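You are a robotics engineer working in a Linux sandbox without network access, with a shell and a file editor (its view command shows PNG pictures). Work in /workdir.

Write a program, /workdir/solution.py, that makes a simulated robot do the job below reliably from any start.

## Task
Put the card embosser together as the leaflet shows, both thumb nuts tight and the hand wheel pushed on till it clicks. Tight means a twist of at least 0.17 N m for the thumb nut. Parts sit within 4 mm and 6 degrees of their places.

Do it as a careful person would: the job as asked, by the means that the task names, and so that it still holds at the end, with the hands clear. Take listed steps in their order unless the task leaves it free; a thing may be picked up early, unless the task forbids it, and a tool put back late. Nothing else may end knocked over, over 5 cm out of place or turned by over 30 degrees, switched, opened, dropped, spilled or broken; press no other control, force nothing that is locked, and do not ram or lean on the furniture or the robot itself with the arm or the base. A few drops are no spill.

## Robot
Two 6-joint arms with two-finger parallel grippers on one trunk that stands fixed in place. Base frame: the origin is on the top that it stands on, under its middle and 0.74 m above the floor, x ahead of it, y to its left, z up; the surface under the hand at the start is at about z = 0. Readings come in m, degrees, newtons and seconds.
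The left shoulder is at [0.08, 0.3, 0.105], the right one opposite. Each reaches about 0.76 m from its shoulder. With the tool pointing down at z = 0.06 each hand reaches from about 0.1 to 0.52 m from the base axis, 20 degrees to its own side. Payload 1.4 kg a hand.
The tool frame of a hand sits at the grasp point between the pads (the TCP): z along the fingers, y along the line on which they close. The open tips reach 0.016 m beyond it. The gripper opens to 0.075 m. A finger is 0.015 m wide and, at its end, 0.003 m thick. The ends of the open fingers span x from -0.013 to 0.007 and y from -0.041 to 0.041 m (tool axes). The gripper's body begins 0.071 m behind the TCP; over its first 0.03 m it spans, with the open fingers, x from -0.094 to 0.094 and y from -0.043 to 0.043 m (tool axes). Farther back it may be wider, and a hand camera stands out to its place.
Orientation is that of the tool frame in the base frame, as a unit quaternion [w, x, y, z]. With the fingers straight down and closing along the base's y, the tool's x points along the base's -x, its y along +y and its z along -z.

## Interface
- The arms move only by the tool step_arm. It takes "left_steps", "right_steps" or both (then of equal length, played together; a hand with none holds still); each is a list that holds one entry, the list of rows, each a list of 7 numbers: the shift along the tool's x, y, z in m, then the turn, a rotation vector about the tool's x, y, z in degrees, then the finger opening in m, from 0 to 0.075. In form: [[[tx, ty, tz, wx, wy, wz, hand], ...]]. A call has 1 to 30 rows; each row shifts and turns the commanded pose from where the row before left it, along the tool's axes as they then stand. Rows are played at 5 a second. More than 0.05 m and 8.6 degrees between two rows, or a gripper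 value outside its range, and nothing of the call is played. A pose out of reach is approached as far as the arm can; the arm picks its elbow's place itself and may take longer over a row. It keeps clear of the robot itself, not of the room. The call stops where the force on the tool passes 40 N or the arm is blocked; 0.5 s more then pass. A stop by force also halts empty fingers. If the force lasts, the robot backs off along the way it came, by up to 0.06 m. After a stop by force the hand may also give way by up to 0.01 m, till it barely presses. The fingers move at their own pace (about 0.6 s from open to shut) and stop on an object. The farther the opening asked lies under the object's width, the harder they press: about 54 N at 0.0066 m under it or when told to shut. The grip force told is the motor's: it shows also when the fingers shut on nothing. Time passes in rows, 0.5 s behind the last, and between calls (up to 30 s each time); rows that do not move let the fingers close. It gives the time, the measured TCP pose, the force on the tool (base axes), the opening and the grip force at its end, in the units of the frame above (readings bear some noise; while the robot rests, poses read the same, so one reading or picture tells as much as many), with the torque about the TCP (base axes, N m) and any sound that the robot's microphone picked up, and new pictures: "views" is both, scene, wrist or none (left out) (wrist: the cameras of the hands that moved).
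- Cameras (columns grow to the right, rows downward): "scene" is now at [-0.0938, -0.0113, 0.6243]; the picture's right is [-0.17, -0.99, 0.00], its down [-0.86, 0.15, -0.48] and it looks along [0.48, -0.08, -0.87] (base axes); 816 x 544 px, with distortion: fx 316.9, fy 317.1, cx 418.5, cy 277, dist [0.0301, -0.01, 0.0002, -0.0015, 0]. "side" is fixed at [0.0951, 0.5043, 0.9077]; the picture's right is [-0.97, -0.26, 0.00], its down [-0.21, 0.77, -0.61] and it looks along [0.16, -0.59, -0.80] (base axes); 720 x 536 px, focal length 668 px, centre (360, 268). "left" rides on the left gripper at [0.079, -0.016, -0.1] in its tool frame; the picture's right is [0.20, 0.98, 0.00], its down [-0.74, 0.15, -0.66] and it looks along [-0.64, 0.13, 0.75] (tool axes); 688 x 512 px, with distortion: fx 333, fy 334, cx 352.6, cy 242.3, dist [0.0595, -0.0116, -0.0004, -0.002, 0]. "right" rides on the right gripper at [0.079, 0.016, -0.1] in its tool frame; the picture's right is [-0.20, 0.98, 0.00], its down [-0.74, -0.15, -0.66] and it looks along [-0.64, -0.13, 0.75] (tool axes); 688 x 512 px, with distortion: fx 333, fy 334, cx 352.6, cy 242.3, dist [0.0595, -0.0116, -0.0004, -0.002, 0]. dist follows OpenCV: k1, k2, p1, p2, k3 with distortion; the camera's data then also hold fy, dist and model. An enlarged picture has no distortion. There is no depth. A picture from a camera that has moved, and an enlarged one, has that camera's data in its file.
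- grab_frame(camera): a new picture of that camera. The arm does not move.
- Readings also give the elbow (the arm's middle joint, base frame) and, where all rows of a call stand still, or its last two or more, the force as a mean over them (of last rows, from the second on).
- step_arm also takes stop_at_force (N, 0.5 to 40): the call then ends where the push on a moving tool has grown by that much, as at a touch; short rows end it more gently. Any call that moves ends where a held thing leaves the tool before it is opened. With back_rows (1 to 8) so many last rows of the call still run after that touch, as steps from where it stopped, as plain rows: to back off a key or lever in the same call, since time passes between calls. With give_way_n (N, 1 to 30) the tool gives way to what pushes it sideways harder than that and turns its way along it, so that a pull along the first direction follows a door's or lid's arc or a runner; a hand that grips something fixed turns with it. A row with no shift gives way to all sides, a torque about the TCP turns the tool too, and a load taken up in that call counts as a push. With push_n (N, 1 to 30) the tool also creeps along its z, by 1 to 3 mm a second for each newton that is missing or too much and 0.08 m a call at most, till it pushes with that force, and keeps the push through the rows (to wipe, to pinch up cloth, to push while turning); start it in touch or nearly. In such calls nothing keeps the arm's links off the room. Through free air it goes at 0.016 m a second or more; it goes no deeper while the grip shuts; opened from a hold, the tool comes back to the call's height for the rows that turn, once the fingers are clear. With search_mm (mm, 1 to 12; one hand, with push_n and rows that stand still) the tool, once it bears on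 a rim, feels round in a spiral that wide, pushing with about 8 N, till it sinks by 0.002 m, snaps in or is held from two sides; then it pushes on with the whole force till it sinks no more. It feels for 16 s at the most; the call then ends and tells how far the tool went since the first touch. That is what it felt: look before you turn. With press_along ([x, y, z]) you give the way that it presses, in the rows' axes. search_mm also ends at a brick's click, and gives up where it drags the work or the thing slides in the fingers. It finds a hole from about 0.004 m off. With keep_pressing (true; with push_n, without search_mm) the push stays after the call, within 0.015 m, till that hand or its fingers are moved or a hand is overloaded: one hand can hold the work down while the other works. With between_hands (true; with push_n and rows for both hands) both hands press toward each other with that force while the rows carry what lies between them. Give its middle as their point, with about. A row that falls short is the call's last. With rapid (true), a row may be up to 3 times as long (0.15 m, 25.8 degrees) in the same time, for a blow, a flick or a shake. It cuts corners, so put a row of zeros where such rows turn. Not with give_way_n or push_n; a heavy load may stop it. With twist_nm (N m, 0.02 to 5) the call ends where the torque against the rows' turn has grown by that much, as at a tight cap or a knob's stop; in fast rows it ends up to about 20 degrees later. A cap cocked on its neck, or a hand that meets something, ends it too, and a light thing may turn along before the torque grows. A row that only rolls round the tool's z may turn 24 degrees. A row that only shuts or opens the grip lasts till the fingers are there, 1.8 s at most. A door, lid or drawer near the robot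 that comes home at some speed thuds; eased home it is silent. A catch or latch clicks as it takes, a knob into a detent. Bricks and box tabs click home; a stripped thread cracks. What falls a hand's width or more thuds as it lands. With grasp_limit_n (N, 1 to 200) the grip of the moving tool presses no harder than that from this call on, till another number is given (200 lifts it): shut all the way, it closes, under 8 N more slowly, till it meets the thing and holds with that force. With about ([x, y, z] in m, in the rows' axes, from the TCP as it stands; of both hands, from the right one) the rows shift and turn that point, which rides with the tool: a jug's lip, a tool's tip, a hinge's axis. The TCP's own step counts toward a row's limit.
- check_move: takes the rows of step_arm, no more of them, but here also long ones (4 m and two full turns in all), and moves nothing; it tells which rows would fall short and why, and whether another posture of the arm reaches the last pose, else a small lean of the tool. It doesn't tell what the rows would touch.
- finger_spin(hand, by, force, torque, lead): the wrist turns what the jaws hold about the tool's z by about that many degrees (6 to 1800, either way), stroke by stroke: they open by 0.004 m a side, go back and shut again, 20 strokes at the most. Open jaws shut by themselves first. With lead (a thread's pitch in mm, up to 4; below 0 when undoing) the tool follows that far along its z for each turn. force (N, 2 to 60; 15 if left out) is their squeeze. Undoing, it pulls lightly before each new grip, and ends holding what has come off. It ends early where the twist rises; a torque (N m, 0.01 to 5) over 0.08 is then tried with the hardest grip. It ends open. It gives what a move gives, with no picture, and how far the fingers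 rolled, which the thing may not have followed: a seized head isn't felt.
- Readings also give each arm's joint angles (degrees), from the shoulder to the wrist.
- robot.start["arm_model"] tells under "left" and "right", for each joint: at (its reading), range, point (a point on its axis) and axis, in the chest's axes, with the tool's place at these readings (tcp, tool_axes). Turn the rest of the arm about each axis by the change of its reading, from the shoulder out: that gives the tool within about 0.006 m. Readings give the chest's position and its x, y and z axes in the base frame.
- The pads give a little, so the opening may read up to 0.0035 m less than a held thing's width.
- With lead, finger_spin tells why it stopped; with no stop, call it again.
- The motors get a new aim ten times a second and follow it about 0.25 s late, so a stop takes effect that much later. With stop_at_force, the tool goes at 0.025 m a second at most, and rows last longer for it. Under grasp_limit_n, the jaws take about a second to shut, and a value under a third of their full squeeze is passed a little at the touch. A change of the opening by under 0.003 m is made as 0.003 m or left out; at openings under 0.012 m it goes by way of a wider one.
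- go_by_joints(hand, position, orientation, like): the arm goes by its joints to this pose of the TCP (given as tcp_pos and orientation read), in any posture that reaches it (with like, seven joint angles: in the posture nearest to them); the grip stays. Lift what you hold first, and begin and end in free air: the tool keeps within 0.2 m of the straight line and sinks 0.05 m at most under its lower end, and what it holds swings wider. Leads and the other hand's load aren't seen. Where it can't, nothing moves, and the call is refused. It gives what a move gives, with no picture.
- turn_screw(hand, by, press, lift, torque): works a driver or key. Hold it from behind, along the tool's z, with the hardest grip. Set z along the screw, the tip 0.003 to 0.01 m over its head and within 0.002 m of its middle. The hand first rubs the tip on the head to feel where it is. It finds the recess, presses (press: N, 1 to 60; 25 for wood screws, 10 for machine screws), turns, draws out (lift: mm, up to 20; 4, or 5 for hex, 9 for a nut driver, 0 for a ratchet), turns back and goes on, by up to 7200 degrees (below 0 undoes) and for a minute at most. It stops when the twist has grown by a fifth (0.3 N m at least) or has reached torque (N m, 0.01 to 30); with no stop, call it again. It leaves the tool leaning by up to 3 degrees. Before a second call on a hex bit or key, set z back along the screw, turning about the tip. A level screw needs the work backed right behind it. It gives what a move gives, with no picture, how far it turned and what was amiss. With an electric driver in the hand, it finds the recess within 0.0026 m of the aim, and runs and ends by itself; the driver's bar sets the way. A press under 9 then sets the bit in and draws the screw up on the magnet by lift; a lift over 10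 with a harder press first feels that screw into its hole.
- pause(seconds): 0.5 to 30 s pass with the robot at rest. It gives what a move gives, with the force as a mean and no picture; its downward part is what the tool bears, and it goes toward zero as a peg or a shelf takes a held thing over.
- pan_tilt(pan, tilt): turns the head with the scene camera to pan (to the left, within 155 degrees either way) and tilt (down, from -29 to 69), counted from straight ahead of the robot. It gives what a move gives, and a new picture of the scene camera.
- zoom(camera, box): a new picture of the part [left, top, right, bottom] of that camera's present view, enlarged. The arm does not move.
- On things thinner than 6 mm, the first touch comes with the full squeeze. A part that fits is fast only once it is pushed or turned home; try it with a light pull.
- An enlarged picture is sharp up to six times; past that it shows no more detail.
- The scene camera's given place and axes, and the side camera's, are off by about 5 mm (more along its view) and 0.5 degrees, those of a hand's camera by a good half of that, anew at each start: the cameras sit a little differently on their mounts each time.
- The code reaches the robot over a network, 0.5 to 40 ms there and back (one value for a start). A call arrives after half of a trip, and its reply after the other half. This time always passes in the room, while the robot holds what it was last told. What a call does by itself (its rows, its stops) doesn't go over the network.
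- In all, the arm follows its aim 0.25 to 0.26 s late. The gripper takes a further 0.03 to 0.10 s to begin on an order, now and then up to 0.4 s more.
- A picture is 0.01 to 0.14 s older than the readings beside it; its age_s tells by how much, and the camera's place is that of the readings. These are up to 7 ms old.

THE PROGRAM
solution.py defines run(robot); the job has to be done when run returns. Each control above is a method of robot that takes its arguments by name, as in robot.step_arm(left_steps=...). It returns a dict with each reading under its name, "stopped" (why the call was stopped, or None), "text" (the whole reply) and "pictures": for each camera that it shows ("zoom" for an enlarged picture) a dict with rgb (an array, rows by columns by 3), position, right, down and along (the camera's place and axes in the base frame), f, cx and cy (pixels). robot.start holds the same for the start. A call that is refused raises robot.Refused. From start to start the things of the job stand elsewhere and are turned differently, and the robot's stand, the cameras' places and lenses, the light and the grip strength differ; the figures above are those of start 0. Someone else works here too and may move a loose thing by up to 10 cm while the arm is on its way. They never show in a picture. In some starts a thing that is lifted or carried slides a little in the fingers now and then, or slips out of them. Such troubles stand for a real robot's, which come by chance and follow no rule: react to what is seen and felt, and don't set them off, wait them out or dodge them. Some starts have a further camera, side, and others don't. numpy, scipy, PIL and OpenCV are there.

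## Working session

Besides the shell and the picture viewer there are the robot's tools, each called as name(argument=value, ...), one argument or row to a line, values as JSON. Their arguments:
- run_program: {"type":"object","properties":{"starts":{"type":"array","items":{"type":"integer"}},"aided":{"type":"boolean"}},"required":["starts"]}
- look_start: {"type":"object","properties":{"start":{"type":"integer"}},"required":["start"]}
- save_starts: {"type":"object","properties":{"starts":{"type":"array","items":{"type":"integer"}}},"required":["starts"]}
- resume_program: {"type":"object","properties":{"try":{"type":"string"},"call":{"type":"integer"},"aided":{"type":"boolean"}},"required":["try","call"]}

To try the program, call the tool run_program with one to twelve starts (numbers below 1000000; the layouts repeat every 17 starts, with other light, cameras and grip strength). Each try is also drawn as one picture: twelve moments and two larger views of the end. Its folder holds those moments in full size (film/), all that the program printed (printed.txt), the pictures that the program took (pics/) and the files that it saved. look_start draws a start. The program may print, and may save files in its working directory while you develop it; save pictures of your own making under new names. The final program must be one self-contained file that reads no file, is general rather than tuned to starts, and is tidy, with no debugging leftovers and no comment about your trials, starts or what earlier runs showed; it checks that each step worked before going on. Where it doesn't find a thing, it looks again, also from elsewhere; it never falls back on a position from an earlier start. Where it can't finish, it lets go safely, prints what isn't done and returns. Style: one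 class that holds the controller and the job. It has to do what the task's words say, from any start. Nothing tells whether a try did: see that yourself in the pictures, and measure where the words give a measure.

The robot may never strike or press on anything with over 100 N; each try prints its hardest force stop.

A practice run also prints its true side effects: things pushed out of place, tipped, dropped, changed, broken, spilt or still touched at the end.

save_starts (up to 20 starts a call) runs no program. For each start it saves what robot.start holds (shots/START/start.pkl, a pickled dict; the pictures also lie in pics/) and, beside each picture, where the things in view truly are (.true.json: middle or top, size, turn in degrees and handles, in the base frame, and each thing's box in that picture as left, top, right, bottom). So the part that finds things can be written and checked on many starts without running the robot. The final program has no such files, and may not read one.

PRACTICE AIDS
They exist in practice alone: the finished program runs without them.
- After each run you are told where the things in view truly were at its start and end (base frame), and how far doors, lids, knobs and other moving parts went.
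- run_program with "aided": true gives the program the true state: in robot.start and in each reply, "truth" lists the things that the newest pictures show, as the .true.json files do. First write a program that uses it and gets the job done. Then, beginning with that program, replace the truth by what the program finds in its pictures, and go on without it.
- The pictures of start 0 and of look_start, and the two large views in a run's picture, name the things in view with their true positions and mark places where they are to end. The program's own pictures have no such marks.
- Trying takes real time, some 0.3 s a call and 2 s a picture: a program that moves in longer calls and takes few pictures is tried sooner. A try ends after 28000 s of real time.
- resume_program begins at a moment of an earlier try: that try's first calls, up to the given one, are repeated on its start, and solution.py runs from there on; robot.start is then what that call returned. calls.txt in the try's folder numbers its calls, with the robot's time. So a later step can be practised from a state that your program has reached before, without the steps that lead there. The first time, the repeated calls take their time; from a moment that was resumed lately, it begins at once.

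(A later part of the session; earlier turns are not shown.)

```bash
cd /workdir && sed -n 480,770p src/c_job.py
```

```text
        def ease_with(at):
            ease = self.ease_at(part, at @ grip, kind.spread[0])
            return ease if ease > -8 and least_gap([(part.coarse, at)], others) > 0.012 else -99.0

        return self.easiest([spot @ turn(Z, yaw) @ attitude for attitude in attitudes
                             for yaw in sorted(range(-180, 180, 30), key=abs)], ease_with)

    def ease_seated(self, part, grip):
        kind = KINDS[part.kind]

        def ease_with(twin):
            tools = [self.seated(part, back, twin) @ grip for back in (kind.entry + 12, kind.short, kind.entry / 2)]
            ease = self.ease(tools, kind.spread[1], part)
            if part.kind != 'hand wheel' or ease < -20:
                return ease
            goal, seat = readings_for(self.arm, tools[1]), self.seated(part)
            return min(ease, slack(self.arm, goal + bend(self.arm, goal, seat[:3, 3], -seat[:3, 1] * PUSH)) + 2)

        return self.easiest(kind.twins, ease_with)

    def choose_grip(self, part, at, ease_there, spare=()):
        """The grip that suits both the part lying at a pose and the place where it goes."""
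        kind, best = KINDS[part.kind], Record(score=-99.0, ease=-99.0)
        for grip in [*kind.grips, *spare]:
            if best.score >= 3.5 - grip.cost:
                break
            ease, twin = self.easiest(kind.twins, lambda twin: self.ease_at(part, at @ twin @ grip.tool, grip.spread))
            if ease > -8 and ease - grip.cost > best.score:
                onward, there = ease_there(grip.tool)
                if min(ease, onward) - grip.cost > best.score:
                    best = Record(score=min(ease, onward) - grip.cost, ease=min(ease, onward), tool=grip.tool,
                                  spread=grip.spread, twin=twin, there=there)
        return best

    # ------------------------------------------------------------ taking a part

    def see_lying(self, part, margin, reach, doubt=False):
        """Measures a part where it should lie. In doubt, all other ways of lying are tried too."""
        pic, firmness = self.look(self.around(part, margin)), belief((8, 8, 3), (1, 1, 8))
        found = self.measure(pic, part, levelled(part, part.pose), firmness, reach)
        if doubt or not found or found.match < 0.75:
            floor = max(apply(part.pose, part.coarse.probes)[:, 2].min() - 0.004, 0)
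            spot = np.r_[apply(part.pose, part.model.middle)[:2], floor]
            other = self.search(pic, part, attitudes_of(part, True), [spot], 0.025)
            other = other and self.measure(pic, part, levelled(part, likest(part, other.pose, part.pose)), firmness, 3)
            if other and (not found or other.evidence > 1.25 * found.evidence):
                found, part.votes = other, part.votes * near(other.pose, part.pose, 30, 40)
        part.pose = found and found.pose
        self.check_ends(pic, part)
        return found

    def see_grip(self, pic):
        """Finds how the held part lies in the fingers now."""
        part, tool = self.held, self.tool()
        firmness = belief((5, 1.5, 5), (3, 10, 3), tool)
        if part.gauged is not None:
            firmness = belief((3, 3, 0.02), 0.2, pic.eye)
        for swing in (0, 12, -12, 25, -25):
            at = tool @ turn(Y, swing, np.array([0, 0, 0.008])) @ part.grip
            found = self.measure(pic, part, at, firmness, 10, pic.eye[:3, 2])
            if found and found.match > 0.7:
                part.grip = inverse(tool) @ found.pose
                return found
        return None

    def holding(self, part):
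        width = KINDS[part.kind].width
        return width - 0.005 < self.reply[self.arm.hand + '_opening'] < width + 0.003

    def take(self, part, plan):
        """Grips the part as planned. False if it doesn't lie where it was seen."""
        kind = KINDS[part.kind]
        part.pose = planned = part.pose @ plan.twin
        self.attempt = part.pose @ plan.tool
        self.arm.opening = plan.spread
        self.hover(self.attempt, 50)
        if not self.see_lying(part, 25, 15, doubt=part.lay is not None):
            return False
        ease = self.ease([part.pose @ plan.tool], plan.spread, part)
        if not near(part.pose, planned, 12, 6) or ease < min(plan.ease, 2) - 1.5:
            return False
        self.glide(shift(0, 0, 30) @ part.pose @ plan.tool)
        if plan.spread < kind.spread[0]:
            self.settle()
            if not self.see_lying(part, 15, 8):
                return False
        self.glide(shift(0, 0, 3) @ part.pose @ plan.tool)
        for attempt in range(4):
            if not self.see_lying(part, 15, 8):
                self.rise(50)
                return False
            print('  grasp miss',fmt(inverse(part.pose @ plan.tool)@self.tool()))#DEV
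            if not near(part.pose, planned, 20, 15):
                raise RuntimeError(f'the {part.kind} lies otherwise than it seemed')
            if near(part.pose @ plan.tool, self.tool(), 1.5 + 0.5 * attempt, 2 + 0.5 * attempt):
                break
            self.settle(readings_for(self.arm, part.pose @ plan.tool))
        else:
            raise RuntimeError(f"the fingers don't get to the {part.kind}")
        self.set_fingers(kind.width - 0.008)
        self.held, part.lay, part.grip = part, part.pose, inverse(self.tool()) @ part.pose
        self.arm.empty_sag = self.arm.sag.copy()
        print('  gripped',self.reply['right_opening'],self.reply['right_gripper_force'])#DEV
        if not self.holding(part):
            self.let_go(plan.spread, 50)
            raise RuntimeError(f"the {part.kind} isn't between the fingers")
        return True

    def let_go(self, opening, rise):
        part = self.held
        part.pose, part.gauged, self.held = self.tool() @ part.grip, None, None
        self.arm.goal = self.readings()
        self.play([self.arm.goal])
        self.set_fingers(opening)
        self.arm.sag = self.arm.empty_sag
        self.rise(rise)

    # ------------------------------------------------------------ putting a part in

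    def sunk(self, readings, millimetres):
        """The readings after the shoulder alone has lowered the tool: at the frame's
        height that is straight down, and friction holds the other joints still."""
        return readings - np.eye(6)[1] * millimetres * MM / chain(self.arm, readings)[1][2, 1]

    def see_both(self, part):
        """Measures the held part and the frame in one picture."""
        pic = self.look(self.around(part, 35) if part.kind.endswith('block') else None)
        if part.kind == 'thumb nut':
            self.see_frame(pic)
            pic = self.look(self.around(part, 20))
        if not self.see_grip(pic):
            raise RuntimeError(f"the {part.kind} isn't to be seen in the fingers")
        if part.kind != 'thumb nut':
            self.see_frame(pic)
        return pic

    def astray(self, part, at, back):
        """How far, along the frame's axes, the part's leading points are off their way in."""
        probes = part.coarse.probes
        lead = probes @ part.twin[:3, :3].T @ KINDS[part.kind].way
        front = probes[lead < lead.min() + MM]
        off = (apply(at, front) - apply(self.seated(part, back), front)) @ self.frame.pose[:3, :3]
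        return off[np.abs(off).argmax(0), range(3)]

    def advanced(self, part, readings, millimetres):
        """The readings after the held part has gone so far along its way in."""
        if part.kind != 'hand wheel':
            return self.sunk(readings, millimetres)
        step = pose(place=-self.frame.pose[:3, 1] * millimetres * MM)
        return readings_for(self.arm, step @ tool_at(self.arm, readings))

    def line_up(self, part, gap=5.0):
        """Brings the held part to rest gap mm before its way in."""
        kind = KINDS[part.kind]
        for attempt in range(10):
            touch = readings_for(self.arm, self.seated(part, kind.entry) @ inverse(part.grip))
            goal = self.advanced(part, touch, -gap)
            if attempt == 0:
                self.follow(between(self.arm, self.arm.goal, goal, 0.008))
            self.settle(goal)
            self.see_both(part)
            height = self.before_seat(part) - kind.entry
            meeting = tool_at(self.arm, self.advanced(part, self.readings(), height)) @ part.grip
            off = self.astray(part, meeting, kind.entry)
            print('  line up',self.robot.n,'height %.1f'%height,'off',off/MM,'joints',(self.readings()-goal)/DEG,'grip',fmt(part.grip))#DEV
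            if (np.abs(off) < kind.play * (1 + attempt / 10)).all():
                break
        return height

    def before_seat(self, part):
        """How many mm the held part still has to go."""
        off = (self.tool() @ part.grip - self.seated(part))[:3, 3]
        return off @ self.frame.pose[:3, :3] @ KINDS[part.kind].way / MM

    def work_to(self, target, shake=1.0):
        """Takes the tool straight to a pose, shaking the joints so that the part finds its way."""
        start = tool_at(self.arm, self.arm.goal)
        step = difference(target, start)
        count = 2 * int(norm(step[:3]) / 0.008) + 4
        shares = np.minimum(np.arange(1, count + 5) / count, 1)
        path = np.repeat([readings_for(self.arm, moved(start, step * share)) for share in shares], 2, axis=0)
        swings = np.repeat(np.r_[[shake] * count, 0.9, 0.7, 0.5, 0] * (-1) ** np.arange(count + 4), 2)
        self.play(path, np.outer(swings, SHAKE) * friction(path))

    def work_in(self, part, back, shake=1.0):
        self.work_to(self.seated(part, back) @ inverse(part.grip), shake)

    def sink(self, millimetres, far_enough=lambda: False):
        """Lowers the tool by the shoulder alone, ever more firmly, until it is far enough down."""
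        goal = self.sunk(self.arm.goal, millimetres)
        for lead in (0.1, 0.7, 1.3):
            self.play([goal] * 3, np.eye(6)[1] * (friction(goal) + lead * DEG))
            if far_enough():
                return

    def press(self, wheel, back, force):
        """Presses the held wheel along the stub, back mm before its seat. Each joint is led by
        what the force bends it, so the soft wrist keeps the wheel square."""
        at = self.seated(wheel, back)
        goal = readings_for(self.arm, at @ inverse(wheel.grip))
        self.shake(goal, bend(self.arm, goal, at[:3, 3], -at[:3, 1] * force))

    def gauge(self, nut):
        """Sets the held nut's flat on the tip of the stud, to learn how far off the camera it is."""
        entry = KINDS[nut.kind].entry
        for _ in range(3):
            self.glide(self.seated(nut, entry + 6) @ inverse(nut.grip) @ shift(0, 7, 0))
            self.settle()
            self.sink(11)
            eye = self.see_both(nut).eye[:3, 3]
            at = self.tool() @ nut.grip
            sight, rise = apply(at, nut.model.middle) - eye, entry - self.before_seat(nut)
            at = pose(place=sight / sight[2] * rise * MM) @ at
            aside = norm((inverse(self.seated(nut)) @ at)[:2, 3]) / MM
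            print('  gauge %.1f aside %.1f'%(-rise,aside))#DEV
            if 4.5 < aside < 11 and abs(rise) < 6:
                nut.gauged = nut.grip = inverse(self.tool()) @ at
            self.rise(12)
            if nut.gauged is not None:
                return
        raise RuntimeError("the thumb nut doesn't meet its stud")

    def enter(self, part):
        """Lines the held part up and starts it on its way in. False if it stays out."""
        kind = KINDS[part.kind]
        if part.kind == 'thumb nut':
            part.gauged = None
            self.gauge(part)
        if part.kind == 'hand wheel':
            self.line_up(part, 3)
            self.press(part, kind.entry - 2, 1.2)
        else:
            self.sink(self.line_up(part, 5) + 7, lambda: self.before_seat(part) < kind.entry - 4)
            for shake in (1.2, 1.7):
                if self.before_seat(part) > kind.entry - 4:
                    self.work_in(part, kind.entry - 10, shake)
                    print('  shaken',shake,'in %.1f'%(kind.entry-self.before_seat(part)))#DEV
        self.see_both(part)
        print('  seen in %.1f'%(kind.entry-self.before_seat(part)))#DEV
        return self.before_seat(part) < kind.entry - 3.3

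    def lower_in(self, part):
        """Works the entered part down. False unless it gets far enough to be let go."""
        kind = KINDS[part.kind]
        self.work_in(part, kind.short or -4)
        print('  down %.1f'%self.before_seat(part),self.reply['right_contact_force'])#DEV
        pic = self.look()
        self.see_frame(pic)
        self.see_grip(pic)
        print('  seen down %.1f'%self.before_seat(part))#DEV
        return self.before_seat(part) < kind.entry - max(3.3, kind.entry / 2 - 2.5)

    def push_home(self, wheel):
        """Pushes the wheel on, ever harder, until it clicks, and lets go of it."""
        self.clicked = False
        for force in (3, 3, 12, 17, 21, 25, PUSH):
            self.press(wheel, max(self.before_seat(wheel) - 2, 1), force)
            print('  push',force,'%.1f'%self.before_seat(wheel),self.reply['right_contact_force'])#DEV
            if self.clicked or self.arm.adrift:
                break
            self.see_frame(self.look())
        self.press(wheel, self.before_seat(wheel), 0)
        self.let_go(KINDS[wheel.kind].spread[1], 70)

    def draw_out(self, part):
        self.moor()
        self.glide(self.seated(part, KINDS[part.kind].entry + 8) @ inverse(part.grip))

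    def insert(self, part):
        """Takes the held part to its seat and lets go of it there."""
        kind = KINDS[part.kind]
        self.rise(30)
        self.attempt = self.seated(part, kind.entry + 12) @ inverse(part.grip)
        self.hover(self.seated(part, kind.entry + kind.hover) @ inverse(part.grip))
        self.settle()
        self.see_both(part)
        if part.kind == 'thumb nut':
            self.see_stud(part)
        for _ in range(5):
            if self.enter(part):
                if part.kind == 'hand wheel':
                    return self.push_home(part)
                if self.lower_in(part):
                    return self.let_go(kind.spread[1], kind.entry + 25)
            self.draw_out(part)
        raise RuntimeError(f"the {part.kind} won't go in")

    def on_its_way(self, part, at):
        """How many mm a part at this pose has to go, or None if it isn't on its way in."""
        kind = KINDS[part.kind]
        off = apply(inverse(self.frame.pose), at[:3, 3]) - part.seat[:3, 3]
```

```bash
cd /workdir && sed -n 770,1050p src/c_job.py; cat src/z_dev.py; cat dev/x61.py
```

```text
        off = apply(inverse(self.frame.pose), at[:3, 3]) - part.seat[:3, 3]
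        along = off @ kind.way
        if norm(off - along * kind.way) < 0.003 and -0.003 < along < (kind.entry - 2) * MM:
            return along / MM
        return None

    def inspect(self, part):
        """Finds where a part has got to that was let go in the frame, from up to three sides."""
        left, best, back = part.pose, None, 6 if part.kind == 'thumb nut' else 0
        for yaw in (None, -20, 60):
            part.pose = left
            if yaw is not None:
                self.arm.opening = OPEN
                self.travel(self.view_of(left[:3, 3], yaw))
            pic = self.look(self.around(part, 50))
            self.see_frame(pic)
            for at in (self.seated(part, back), left):
                found = self.measure(pic, part, at, belief(3, 3), 5)
                print('  placed',self.robot.n,found and ('%.2f %.2f'%(found.match,found.share),fmt(inverse(self.seated(part))@found.pose)))#DEV
                if found and near(found.pose, self.seated(part, back), 3, 4):
                    part.pose = found.pose
                    return self.check_ends(pic, part)
                best = max(filter(None, (best, found)), key=lambda option: option.match, default=None)
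        part.pose = best and best.pose

    def sits(self, part):
        return (part.pose is not None and near(part.pose, self.seated(part), 3, 4)
                and (self.clicked or part.kind != 'hand wheel'))

    def stroke_for(self, nut):
        """The tool's poses, from the seated nut, through the widest clockwise stroke."""
        x, y, _ = apply(inverse(self.frame.pose), self.arm.points[0]) - nut.seat[:3, 3]
        outward = np.arctan2(-y, -x) / DEG
        for half in (60, 45, 30, 20):
            for tilt in (10, 15, 20, 25):
                tools = [self.frame.pose @ nut.seat @ grasp(outward + yaw, tilt, (0, 0, 9.5), 3.5)
                         for yaw in np.arange(half, -half - 1, -5)]
                if self.ease([shift(0, 0, 7) @ tool for tool in tools[::2]], KINDS[nut.kind].spread[1], nut) > 1:
                    print('  stroke',half,tilt)#DEV
                    return [inverse(self.frame.pose @ nut.seat) @ tool for tool in tools]
        raise RuntimeError("the thumb nut can't be turned")

    def height_of(self, nut, guess):
        """Measures how many mm the nut stands above its seat. None if it isn't on its stud."""
        pic = self.look(self.around(nut, 45))
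        self.see_frame(pic)
        found = self.measure(pic, nut, self.seated(nut, guess), belief((0.3, 0.3, 3), 0.5), 3)
        return found and (inverse(self.seated(nut)) @ found.pose)[2, 3] / MM

    def twist(self, nut, path, force):
        """Grips the nut and turns it through a stroke, bearing down on it with a force.
        Gives the degrees turned and whether the torque has ended the stroke."""
        spread = KINDS[nut.kind].spread[1]
        self.set_fingers(0.0, 32)
        if not self.holding(nut):
            self.set_fingers(spread)
            nut.pose = None
            raise RuntimeError("the thumb nut isn't on its stud")
        start = self.tool()
        leads = [bend(self.arm, readings, nut.pose[:3, 3], -Z * force) for readings in path[1:-2]]
        stopped = not self.follow(path[1:], np.vstack([leads, np.zeros((2, 6))]), twist_nm=0.25)
        turned = -difference(self.tool(), start)[5] / DEG
        if force: print('  twisted',(start-tool_at(self.arm,path[0]))[:3,3]/MM,(self.tool()-tool_at(self.arm,path[-1]))[:3,3]/MM,self.reply['right_opening'])#DEV
        if stopped: print('  stopped after %.0f'%turned,self.reply['right_moment'])#DEV
        self.set_fingers(spread)
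        self.moor()
        return turned, stopped

    def tighten(self, nut, height):
        """Turns the nut down its stud, stroke by stroke, until it twice withstands the torque."""
        stroke, firm = self.stroke_for(nut), 0

        def path():
            return [readings_for(self.arm, self.seated(nut, height, np.eye(4)) @ tool) for tool in stroke]

        self.arm.opening = KINDS[nut.kind].spread[1]
        self.hover(tool_at(self.arm, path()[0]), 25)
        self.see_frame(self.look())
        self.follow(between(self.arm, self.arm.goal, path()[0], 0.008))
        for count in range(70):
            self.settle(path()[0])
            if count % 4 == 0:
                seen = self.height_of(nut, height)
                print('  stroke',count,'height %.1f'%height,seen)#DEV
                height = height if seen is None else seen
            turned, stopped = self.twist(nut, path(), 5 if count < 3 or height > 5.5 else 0)
            firm = (firm + 1 if turned < 25 else 1) if stopped else 0
            height = max(height - turned / 360, 0)
            nut.pose = self.seated(nut, height)
            if firm == 2:
                break
            self.follow(path()[:round(turned / 5)][::-2] + path()[:1])
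        seen = self.height_of(nut, 0)
        print('  final',seen)#DEV
        self.rise(30)
        nut.pose = None if seen is None else self.seated(nut, seen)
        if firm < 2:
            raise RuntimeError("the thumb nut doesn't get tight")

    def staging_for(self, part):
        """The best way to stand the part on the bare table: upright, to be gripped anew as its
        seat needs, or else as near to upright as one move gets it."""
        kind, best = KINDS[part.kind], Record(ease=-99.0)
        now = np.argmax([max(lie[2] @ (part.pose @ twin)[2] for twin in kind.twins) for lie in kind.lies])
        for lie, (x, y) in product(kind.lies[:now + 1], SPOTS):
            if best.ease > (0 if (x, y) == SPOTS[0] else 1.5):
                break
            spot = self.site @ shift(x, y, 0)
            plan = self.choose_grip(part, part.pose, lambda grip: self.ease_set_down(part, spot, lie, grip), kind.spare)
            if plan.ease > best.ease and now == 0:
                plan.ease = min(plan.ease, self.seating_for(part, part, plan.there).ease)
            best = max(best, plan, key=lambda option: option.ease)
        return best

    def seating_for(self, part, lying, at):
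        """The best grip that takes a thing, lying at a pose, to the part's seat."""
        return self.choose_grip(lying, at, lambda grip: self.ease_seated(part, grip))

    def put_down(self, part, spot):
        """Stands the held part on a spot."""
        self.rise(30)
        self.hover(spot @ inverse(part.grip), 25)
        self.see_grip(self.look(self.around(part, 25)))
        self.glide(shift(0, 0, 6) @ spot @ inverse(part.grip))
        self.settle()
        self.sink(8)
        self.let_go(KINDS[part.kind].spread[0], 40)
        self.see_lying(part, 25, 15, doubt=True)

    def plan_for(self, part):
        """The best grip for a part, for which a like part that lies better may stand in."""
        options = [(self.seating_for(part, other, other.pose), other) for other in self.parts
                   if other.kind == part.kind and other.fitted is None and other.pose is not None]
        plan, other = max(options, key=lambda option: option[0].score)
        part.pose, other.pose = other.pose, part.pose
        return plan

    def bring(self, part):
        """Moves a part from where it lies into the frame, or else to where it is easier to grip."""
        plan = self.plan_for(part)
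        print('  plan',part.kind,'ease %.1f'%plan.ease,plan.ease>-99 and fmt(plan.tool@turn(Y,180)),fmt(part.pose))#DEV
        staging = self.staging_for(part) if plan.ease < 1 else plan
        if staging is not plan: print('  stage','%.1f'%staging.ease,staging.ease>-99 and (fmt(part.pose@staging.twin@staging.tool@turn(Y,180)),fmt(staging.there),fmt(staging.there@staging.tool@turn(Y,180))))#DEV
        if staging.ease > max(plan.ease + 1, LEAST_EASE):
            if self.take(part, staging):
                self.put_down(part, staging.there)
        elif plan.ease < LEAST_EASE:
            part.pose = None
            raise RuntimeError(f'the {part.kind} is out of reach')
        elif self.take(part, plan):
            part.twin = plan.there
            self.insert(part)
            self.inspect(part)

    def push_again(self, wheel):
        """Grips the wheel where it is, on its stub, and pushes it on."""
        plan = self.seating_for(wheel, wheel, wheel.pose)
        if plan.ease < LEAST_EASE:
            raise RuntimeError('the hand wheel is out of reach')
        wheel.pose, wheel.twin = self.seated(wheel, self.on_its_way(wheel, wheel.pose), np.eye(4)), plan.there
        plan.twin = wheel.twin
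        if self.take(wheel, plan):
            self.push_home(wheel)
            self.inspect(wheel)

    def fit_part(self, part):
        """One go at fitting a part, from wherever it lies."""
        def started(kind):
            return part.kind == kind and part.pose is not None and self.on_its_way(part, part.pose) is not None

        if part.pose is None:
            self.survey([part], any_way=True)
        if part.pose is None and part.lay is not None:
            part.pose = self.seated(part)
            self.inspect(part)
            if self.sits(part):
                return self.note_fitted(part)
        if part.pose is None:
            raise RuntimeError(f"the {part.kind} isn't to be found")
        if started('hand wheel'):
            self.push_again(part)
        elif not started('thumb nut'):
            self.bring(part)
        if started('thumb nut'):
            self.tighten(part, self.on_its_way(part, part.pose))
        if self.sits(part):
            self.note_fitted(part)

    def note_fitted(self, part):
        part.fitted, part.pose = inverse(self.frame.pose) @ self.seated(part), self.seated(part)
        if part.kind in LANDMARKS + ('thumb nut',):
            self.take_landmark(part if part.kind in LANDMARKS else self.parts[7])

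    def free_hand(self):
        """Frees the hand after trouble. A part that it still holds goes back to where it lay."""
        part = self.held
        self.moor()
        if part is None:
            self.rise(40)
        elif not self.holding(part):
            self.let_go(self.arm.opening, 40)
            part.pose = None
        elif self.on_its_way(part, self.tool() @ part.grip) is None:
            self.put_down(part, part.lay)
        elif part.kind == 'hand wheel':
            self.let_go(KINDS[part.kind].spread[1], 70)
        else:
            self.draw_out(part)
            self.put_down(part, part.lay)

    def set_down_here(self):
        """Lowers a held part straight down onto whatever is under it, and lets go."""
        if self.held:
            self.moor()
            tool, opening, path = tool_at(self.arm, self.arm.goal), self.arm.opening, [self.arm.goal]
            for height in np.arange(tool[2, 3], 0, -0.003):
                readings = raised(self.arm, tool, height)
                if readings is None or min(self.lowest(readings) - 0.002, self.clearance(readings, opening)) < 0:
                    break
                path.append(readings)
            self.follow(path)
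            self.let_go(KINDS[self.held.kind].spread[1], 40)

    def withdraw(self):
        """Takes the empty hand up and away from the embosser."""
        if self.site is not None:
            self.view_frame()
        self.rise(90)

    def manages(self, step, *arguments):
        """Does a step. False if it has run into trouble."""
        try:
            step(*arguments)
        except Exception as trouble:
            if type(trouble) not in (LookupError,RuntimeError,self.robot.Refused): print('Trouble EXC',traceback.format_exc()[-1200:])#DEV
            print(f'Trouble: {trouble}.')
            if self.attempt is not None and not isinstance(trouble, LookupError):
                self.mishaps.append(self.attempt)
            return False
        finally:
            self.attempt = None
        return True

    def recover(self, part):
        """Empties the hand after a failed go, and has the part looked for anew unless it's in the frame."""
        if not self.manages(self.free_hand) and not self.manages(self.free_hand):
            self.set_down_here()
        if part.pose is not None and self.on_its_way(part, part.pose) is None:
            part.pose = None

    def prepare(self):
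        if self.site is not None: return#DEV
        self.park_left_arm()
        self.find_frame()
        self.calibrate()
        self.survey(self.parts)

    def assemble(self):
        self.prepare()
        for part in self.parts:
            for _ in range(GOES):
                if part.fitted is None:
                    self.mark(part.kind)#DEV
                    if not self.manages(self.fit_part, part):
                        self.recover(part)
            if part.fitted is None:
                raise RuntimeError(f"the {part.kind} can't be fitted")

    def run(self):
        if not self.manages(self.assemble):
            self.manages(self.set_down_here)
        self.manages(self.withdraw)
        left = [part.kind for part in self.parts if part.fitted is None]
        print(f"Not fitted: {', '.join(left)}." if left else 'The embosser is together.')


def run(robot):
    Assembly(robot).run()


# ================= development harness =================
import pickle,time,os,traceback
import builtins
LOG=[]
def print(*a):
    LOG.append(' '.join(map(str,a)))
    if LIVE:
        with open('log.txt','a') as f: f.write(LOG[-1]+'\n')
LIVE=False
np.set_printoptions(precision=2,suppress=True,linewidth=200)
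def fmt(T): return '%s %s'%((T[:3,3]/MM).round(1),(rotation_vector(T)/DEG).round(1))
class Proxy:
    def __init__(s,r,n=0): s.r=r;s.start=r.start;s.n=n;s.Refused=r.Refused;s.t=0
    def __getattr__(s,k):
        def f(**kw):
            s.n+=1;r=getattr(s.r,k)(**kw);s.t=r.get('t',s.t)
            lines=[l for l in r['text'].split('\n') if not l.startswith(('hardest press','stops so far','left_','right_','t:','chest','head','right joints','left joints'))]
            if (r.get('stopped') or [l for l in lines if l.strip() and k!='zoom']): print('  !',s.n,k,r.get('stopped'),' | '.join(lines)[:400])
            if k=='zoom': s.shot=r['pictures']['zoom']
            if 'truth' in r: s.truth=r['truth']
            return r
        return f
class Dev(Assembly):
    def look(s,*a,**k):
        pic=super().look(*a,**k);pic.n=s.robot.n;pic.items=[];s.flush();s.pic=pic;pic.rgb=s.robot.shot['rgb'];pic.blk=s.carried(s.tool(),s.reply[s.arm.hand+'_opening'])[:1]
        pic.state=pickle.dumps(s.state(True));pic.shot=s.robot.shot
        return pic
    def flush(s):
        pic=getattr(s,'pic',None)
        if pic is None: return
        im=pic.rgb[:,:,::-1].copy()
        for sh,T,ok,blk in pic.items:
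            k,_=visible(pic,sh,T,blk)
            for u,v in project(pic,apply(T,sh.points[k])): cv2.circle(im,(int(u*16),int(v*16)),7,(0,255,0) if ok else (0,0,255),-1,cv2.LINE_AA,4)
        cv2.imwrite('o%03d.jpg'%pic.n,im,[1,92]);s.pic=None
        pickle.dump((cv2.imencode('.png',pic.rgb)[1],{k:v for k,v in pic.shot.items() if k!='rgb'},pic.state),open('p%03d.pkl'%pic.n,'wb'))
    def measure(s,pic,item,at,*a,**k):
        f=super().measure(pic,item,at,*a,**k)
        if not getattr(s,'quiet',0):
            pic.items.append((item.model,f.pose if f else at,bool(f),s.blockers(item)))
            if VERBOSE or not f: print('   see',pic.n,item.kind,'NONE' if not f else 'match %.2f colour %.2f share %.2f  moved %s %s'%(f.match,f.colour,f.share,((apply(f.pose,item.model.middle)-apply(at,item.model.middle))/MM).round(1),(difference(f.pose,at)[3:]/DEG).round(1)))
        return f
    def search(s,pic,item,*a,**k):
        t=time.time();s.quiet=1;f=super().search(pic,item,*a,**k);s.quiet=0
        if f: pic.items.append((item.model,f.pose,True,s.blockers(item)))
        print('   search',pic.n,item.kind,'%.1fs'%(time.time()-t),f and 'match %.2f colour %.2f share %.2f %s'%(f.match,f.colour,f.share,fmt(f.pose)))
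        return f
    def calibrate(s):
        m=s.arm.mount.copy();super().calibrate();print('offset',s.arm.offset/DEG,'mount',fmt(inverse(m)@s.arm.mount),'frame',fmt(s.frame.pose))
    def state(s,light=True):
        strip=lambda p:{k:v for k,v in vars(p).items() if k not in('model','coarse')}
        d={k:v for k,v in vars(s).items() if k not in('robot','built','frame','parts','room','columns','bulges','hands','held','pic','reply')}
        return dict(d=d,frame=strip(s.frame),parts=[strip(p) for p in s.parts],held=[i for i,p in enumerate(s.parts) if p is s.held],n=s.robot.n,reply={k:v for k,v in s.reply.items() if k not in('pictures','truth')})
    def mark(s,name):
        pickle.dump(s.state(),open('s%03d.pkl'%s.robot.n,'wb'));print('== call',s.robot.n,'t %.0f'%s.robot.t,'real %.0f'%(time.time()-T00),name)
    def restore(s,S):
        vars(s).update(S['d']);s.mishaps=s.mishaps if isinstance(s.mishaps,list) else [];vars(s.frame).update(S['frame']);s.reply=S['reply']
        for p,d in zip(s.parts,S['parts']): vars(p).update(d)
        s.held=s.parts[S['held'][0]] if S['held'] else None
        s.built=thing('frame',frame_pieces()+[placed(q,o.fitted) for o in s.parts if o.kind in LANDMARKS and o.fitted is not None for q in part_pieces(o.kind)])
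def revive(S,robot=None):
    start=pickle.load(open('/workdir/shots/1/start.pkl','rb'))
    job=Dev(Record(start=start,n=S['n'],t=0));job.restore(S)
    if robot: job.robot=Proxy(robot,S['n'])
    return job
VERBOSE=0;RESUME=None;T00=time.time()
def run(robot):
    global T00,LIVE;T00=time.time();LIVE=True
    job=revive(pickle.load(open(RESUME,'rb')),robot) if RESUME else Dev(Proxy(robot))
    try: main(job)
    except Exception as e: print(traceback.format_exc()[-1500:]);builtins.print('EXC',repr(e))
    job.flush();job.mark('end');builtins.print(LOG[-1],'unfitted',[p.kind for p in job.parts if p.fitted is None][:2])
def main(job): job.run()
def peek(job,point,name,cam='scene',half=60):
    r=job.robot.r;job.robot.n+=2
    d=r.grab_frame(camera=cam)['pictures'][cam]
    loc=np.array([d['right'],d['down'],d['along']])@(point-d['position']);u,v=loc[:2]/loc[2]*d['f']+(d['cx'],d['cy'])
    z=r.zoom(camera=cam,box=[int(u-half),int(v-half*.7),int(u+half),int(v+half*.7)])['pictures']['zoom']
    cv2.imwrite(name+'.jpg',z['rgb'][:,:,::-1]);pickle.dump(z,open(name+'.pkl','wb'))
class Dropper(Dev):
    fuse=None;drops=0
    def take(s,part,plan):
        ok=super().take(part,plan);s.fuse=None
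        if ok and s.drops<3 and RNG.random()<CHANCE.get(part.kind,0) and s.on_its_way(part,part.pose) is None: s.fuse=int(RNG.integers(6,36))
        return ok
    def let_go(s,*a): s.fuse=None;return super().let_go(*a)
    def play(s,path,extra=0.0,**options):
        if s.held and s.fuse is not None and not options:
            if s.fuse<len(path):
                n=s.fuse;s.fuse=None;ex=np.broadcast_to(extra,(len(path),6));m=min(n+3,len(path))
                if n: super().play(path[:n],ex[:n])
                part=s.held;s.held=None;op=s.arm.opening;s.arm.opening=min(op+0.014,OPEN)
                print('  DROP',s.robot.n,part.kind,fmt(inverse(s.site)@s.tool()@part.grip));s.drops+=1
                super().play(path[n:m],ex[n:m]);s.set_fingers(op);s.held=part
                raise LookupError('dropped on purpose')
            s.fuse-=len(path)
        return super().play(path,extra,**options)
CHANCE={'feed table':0.08,'rubber roller':0.08,'fluted roller':0.08,'bridge plate':0.1,'bearing block':0.3,'pressure block':0.3,'thumb nut':0.3,'hand wheel':0.4}
def main(job):
    global RNG
    RNG=np.random.default_rng(int(job.robot.start['pictures']['right']['rgb'].sum()));job.__class__=Dropper;job.run()
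```

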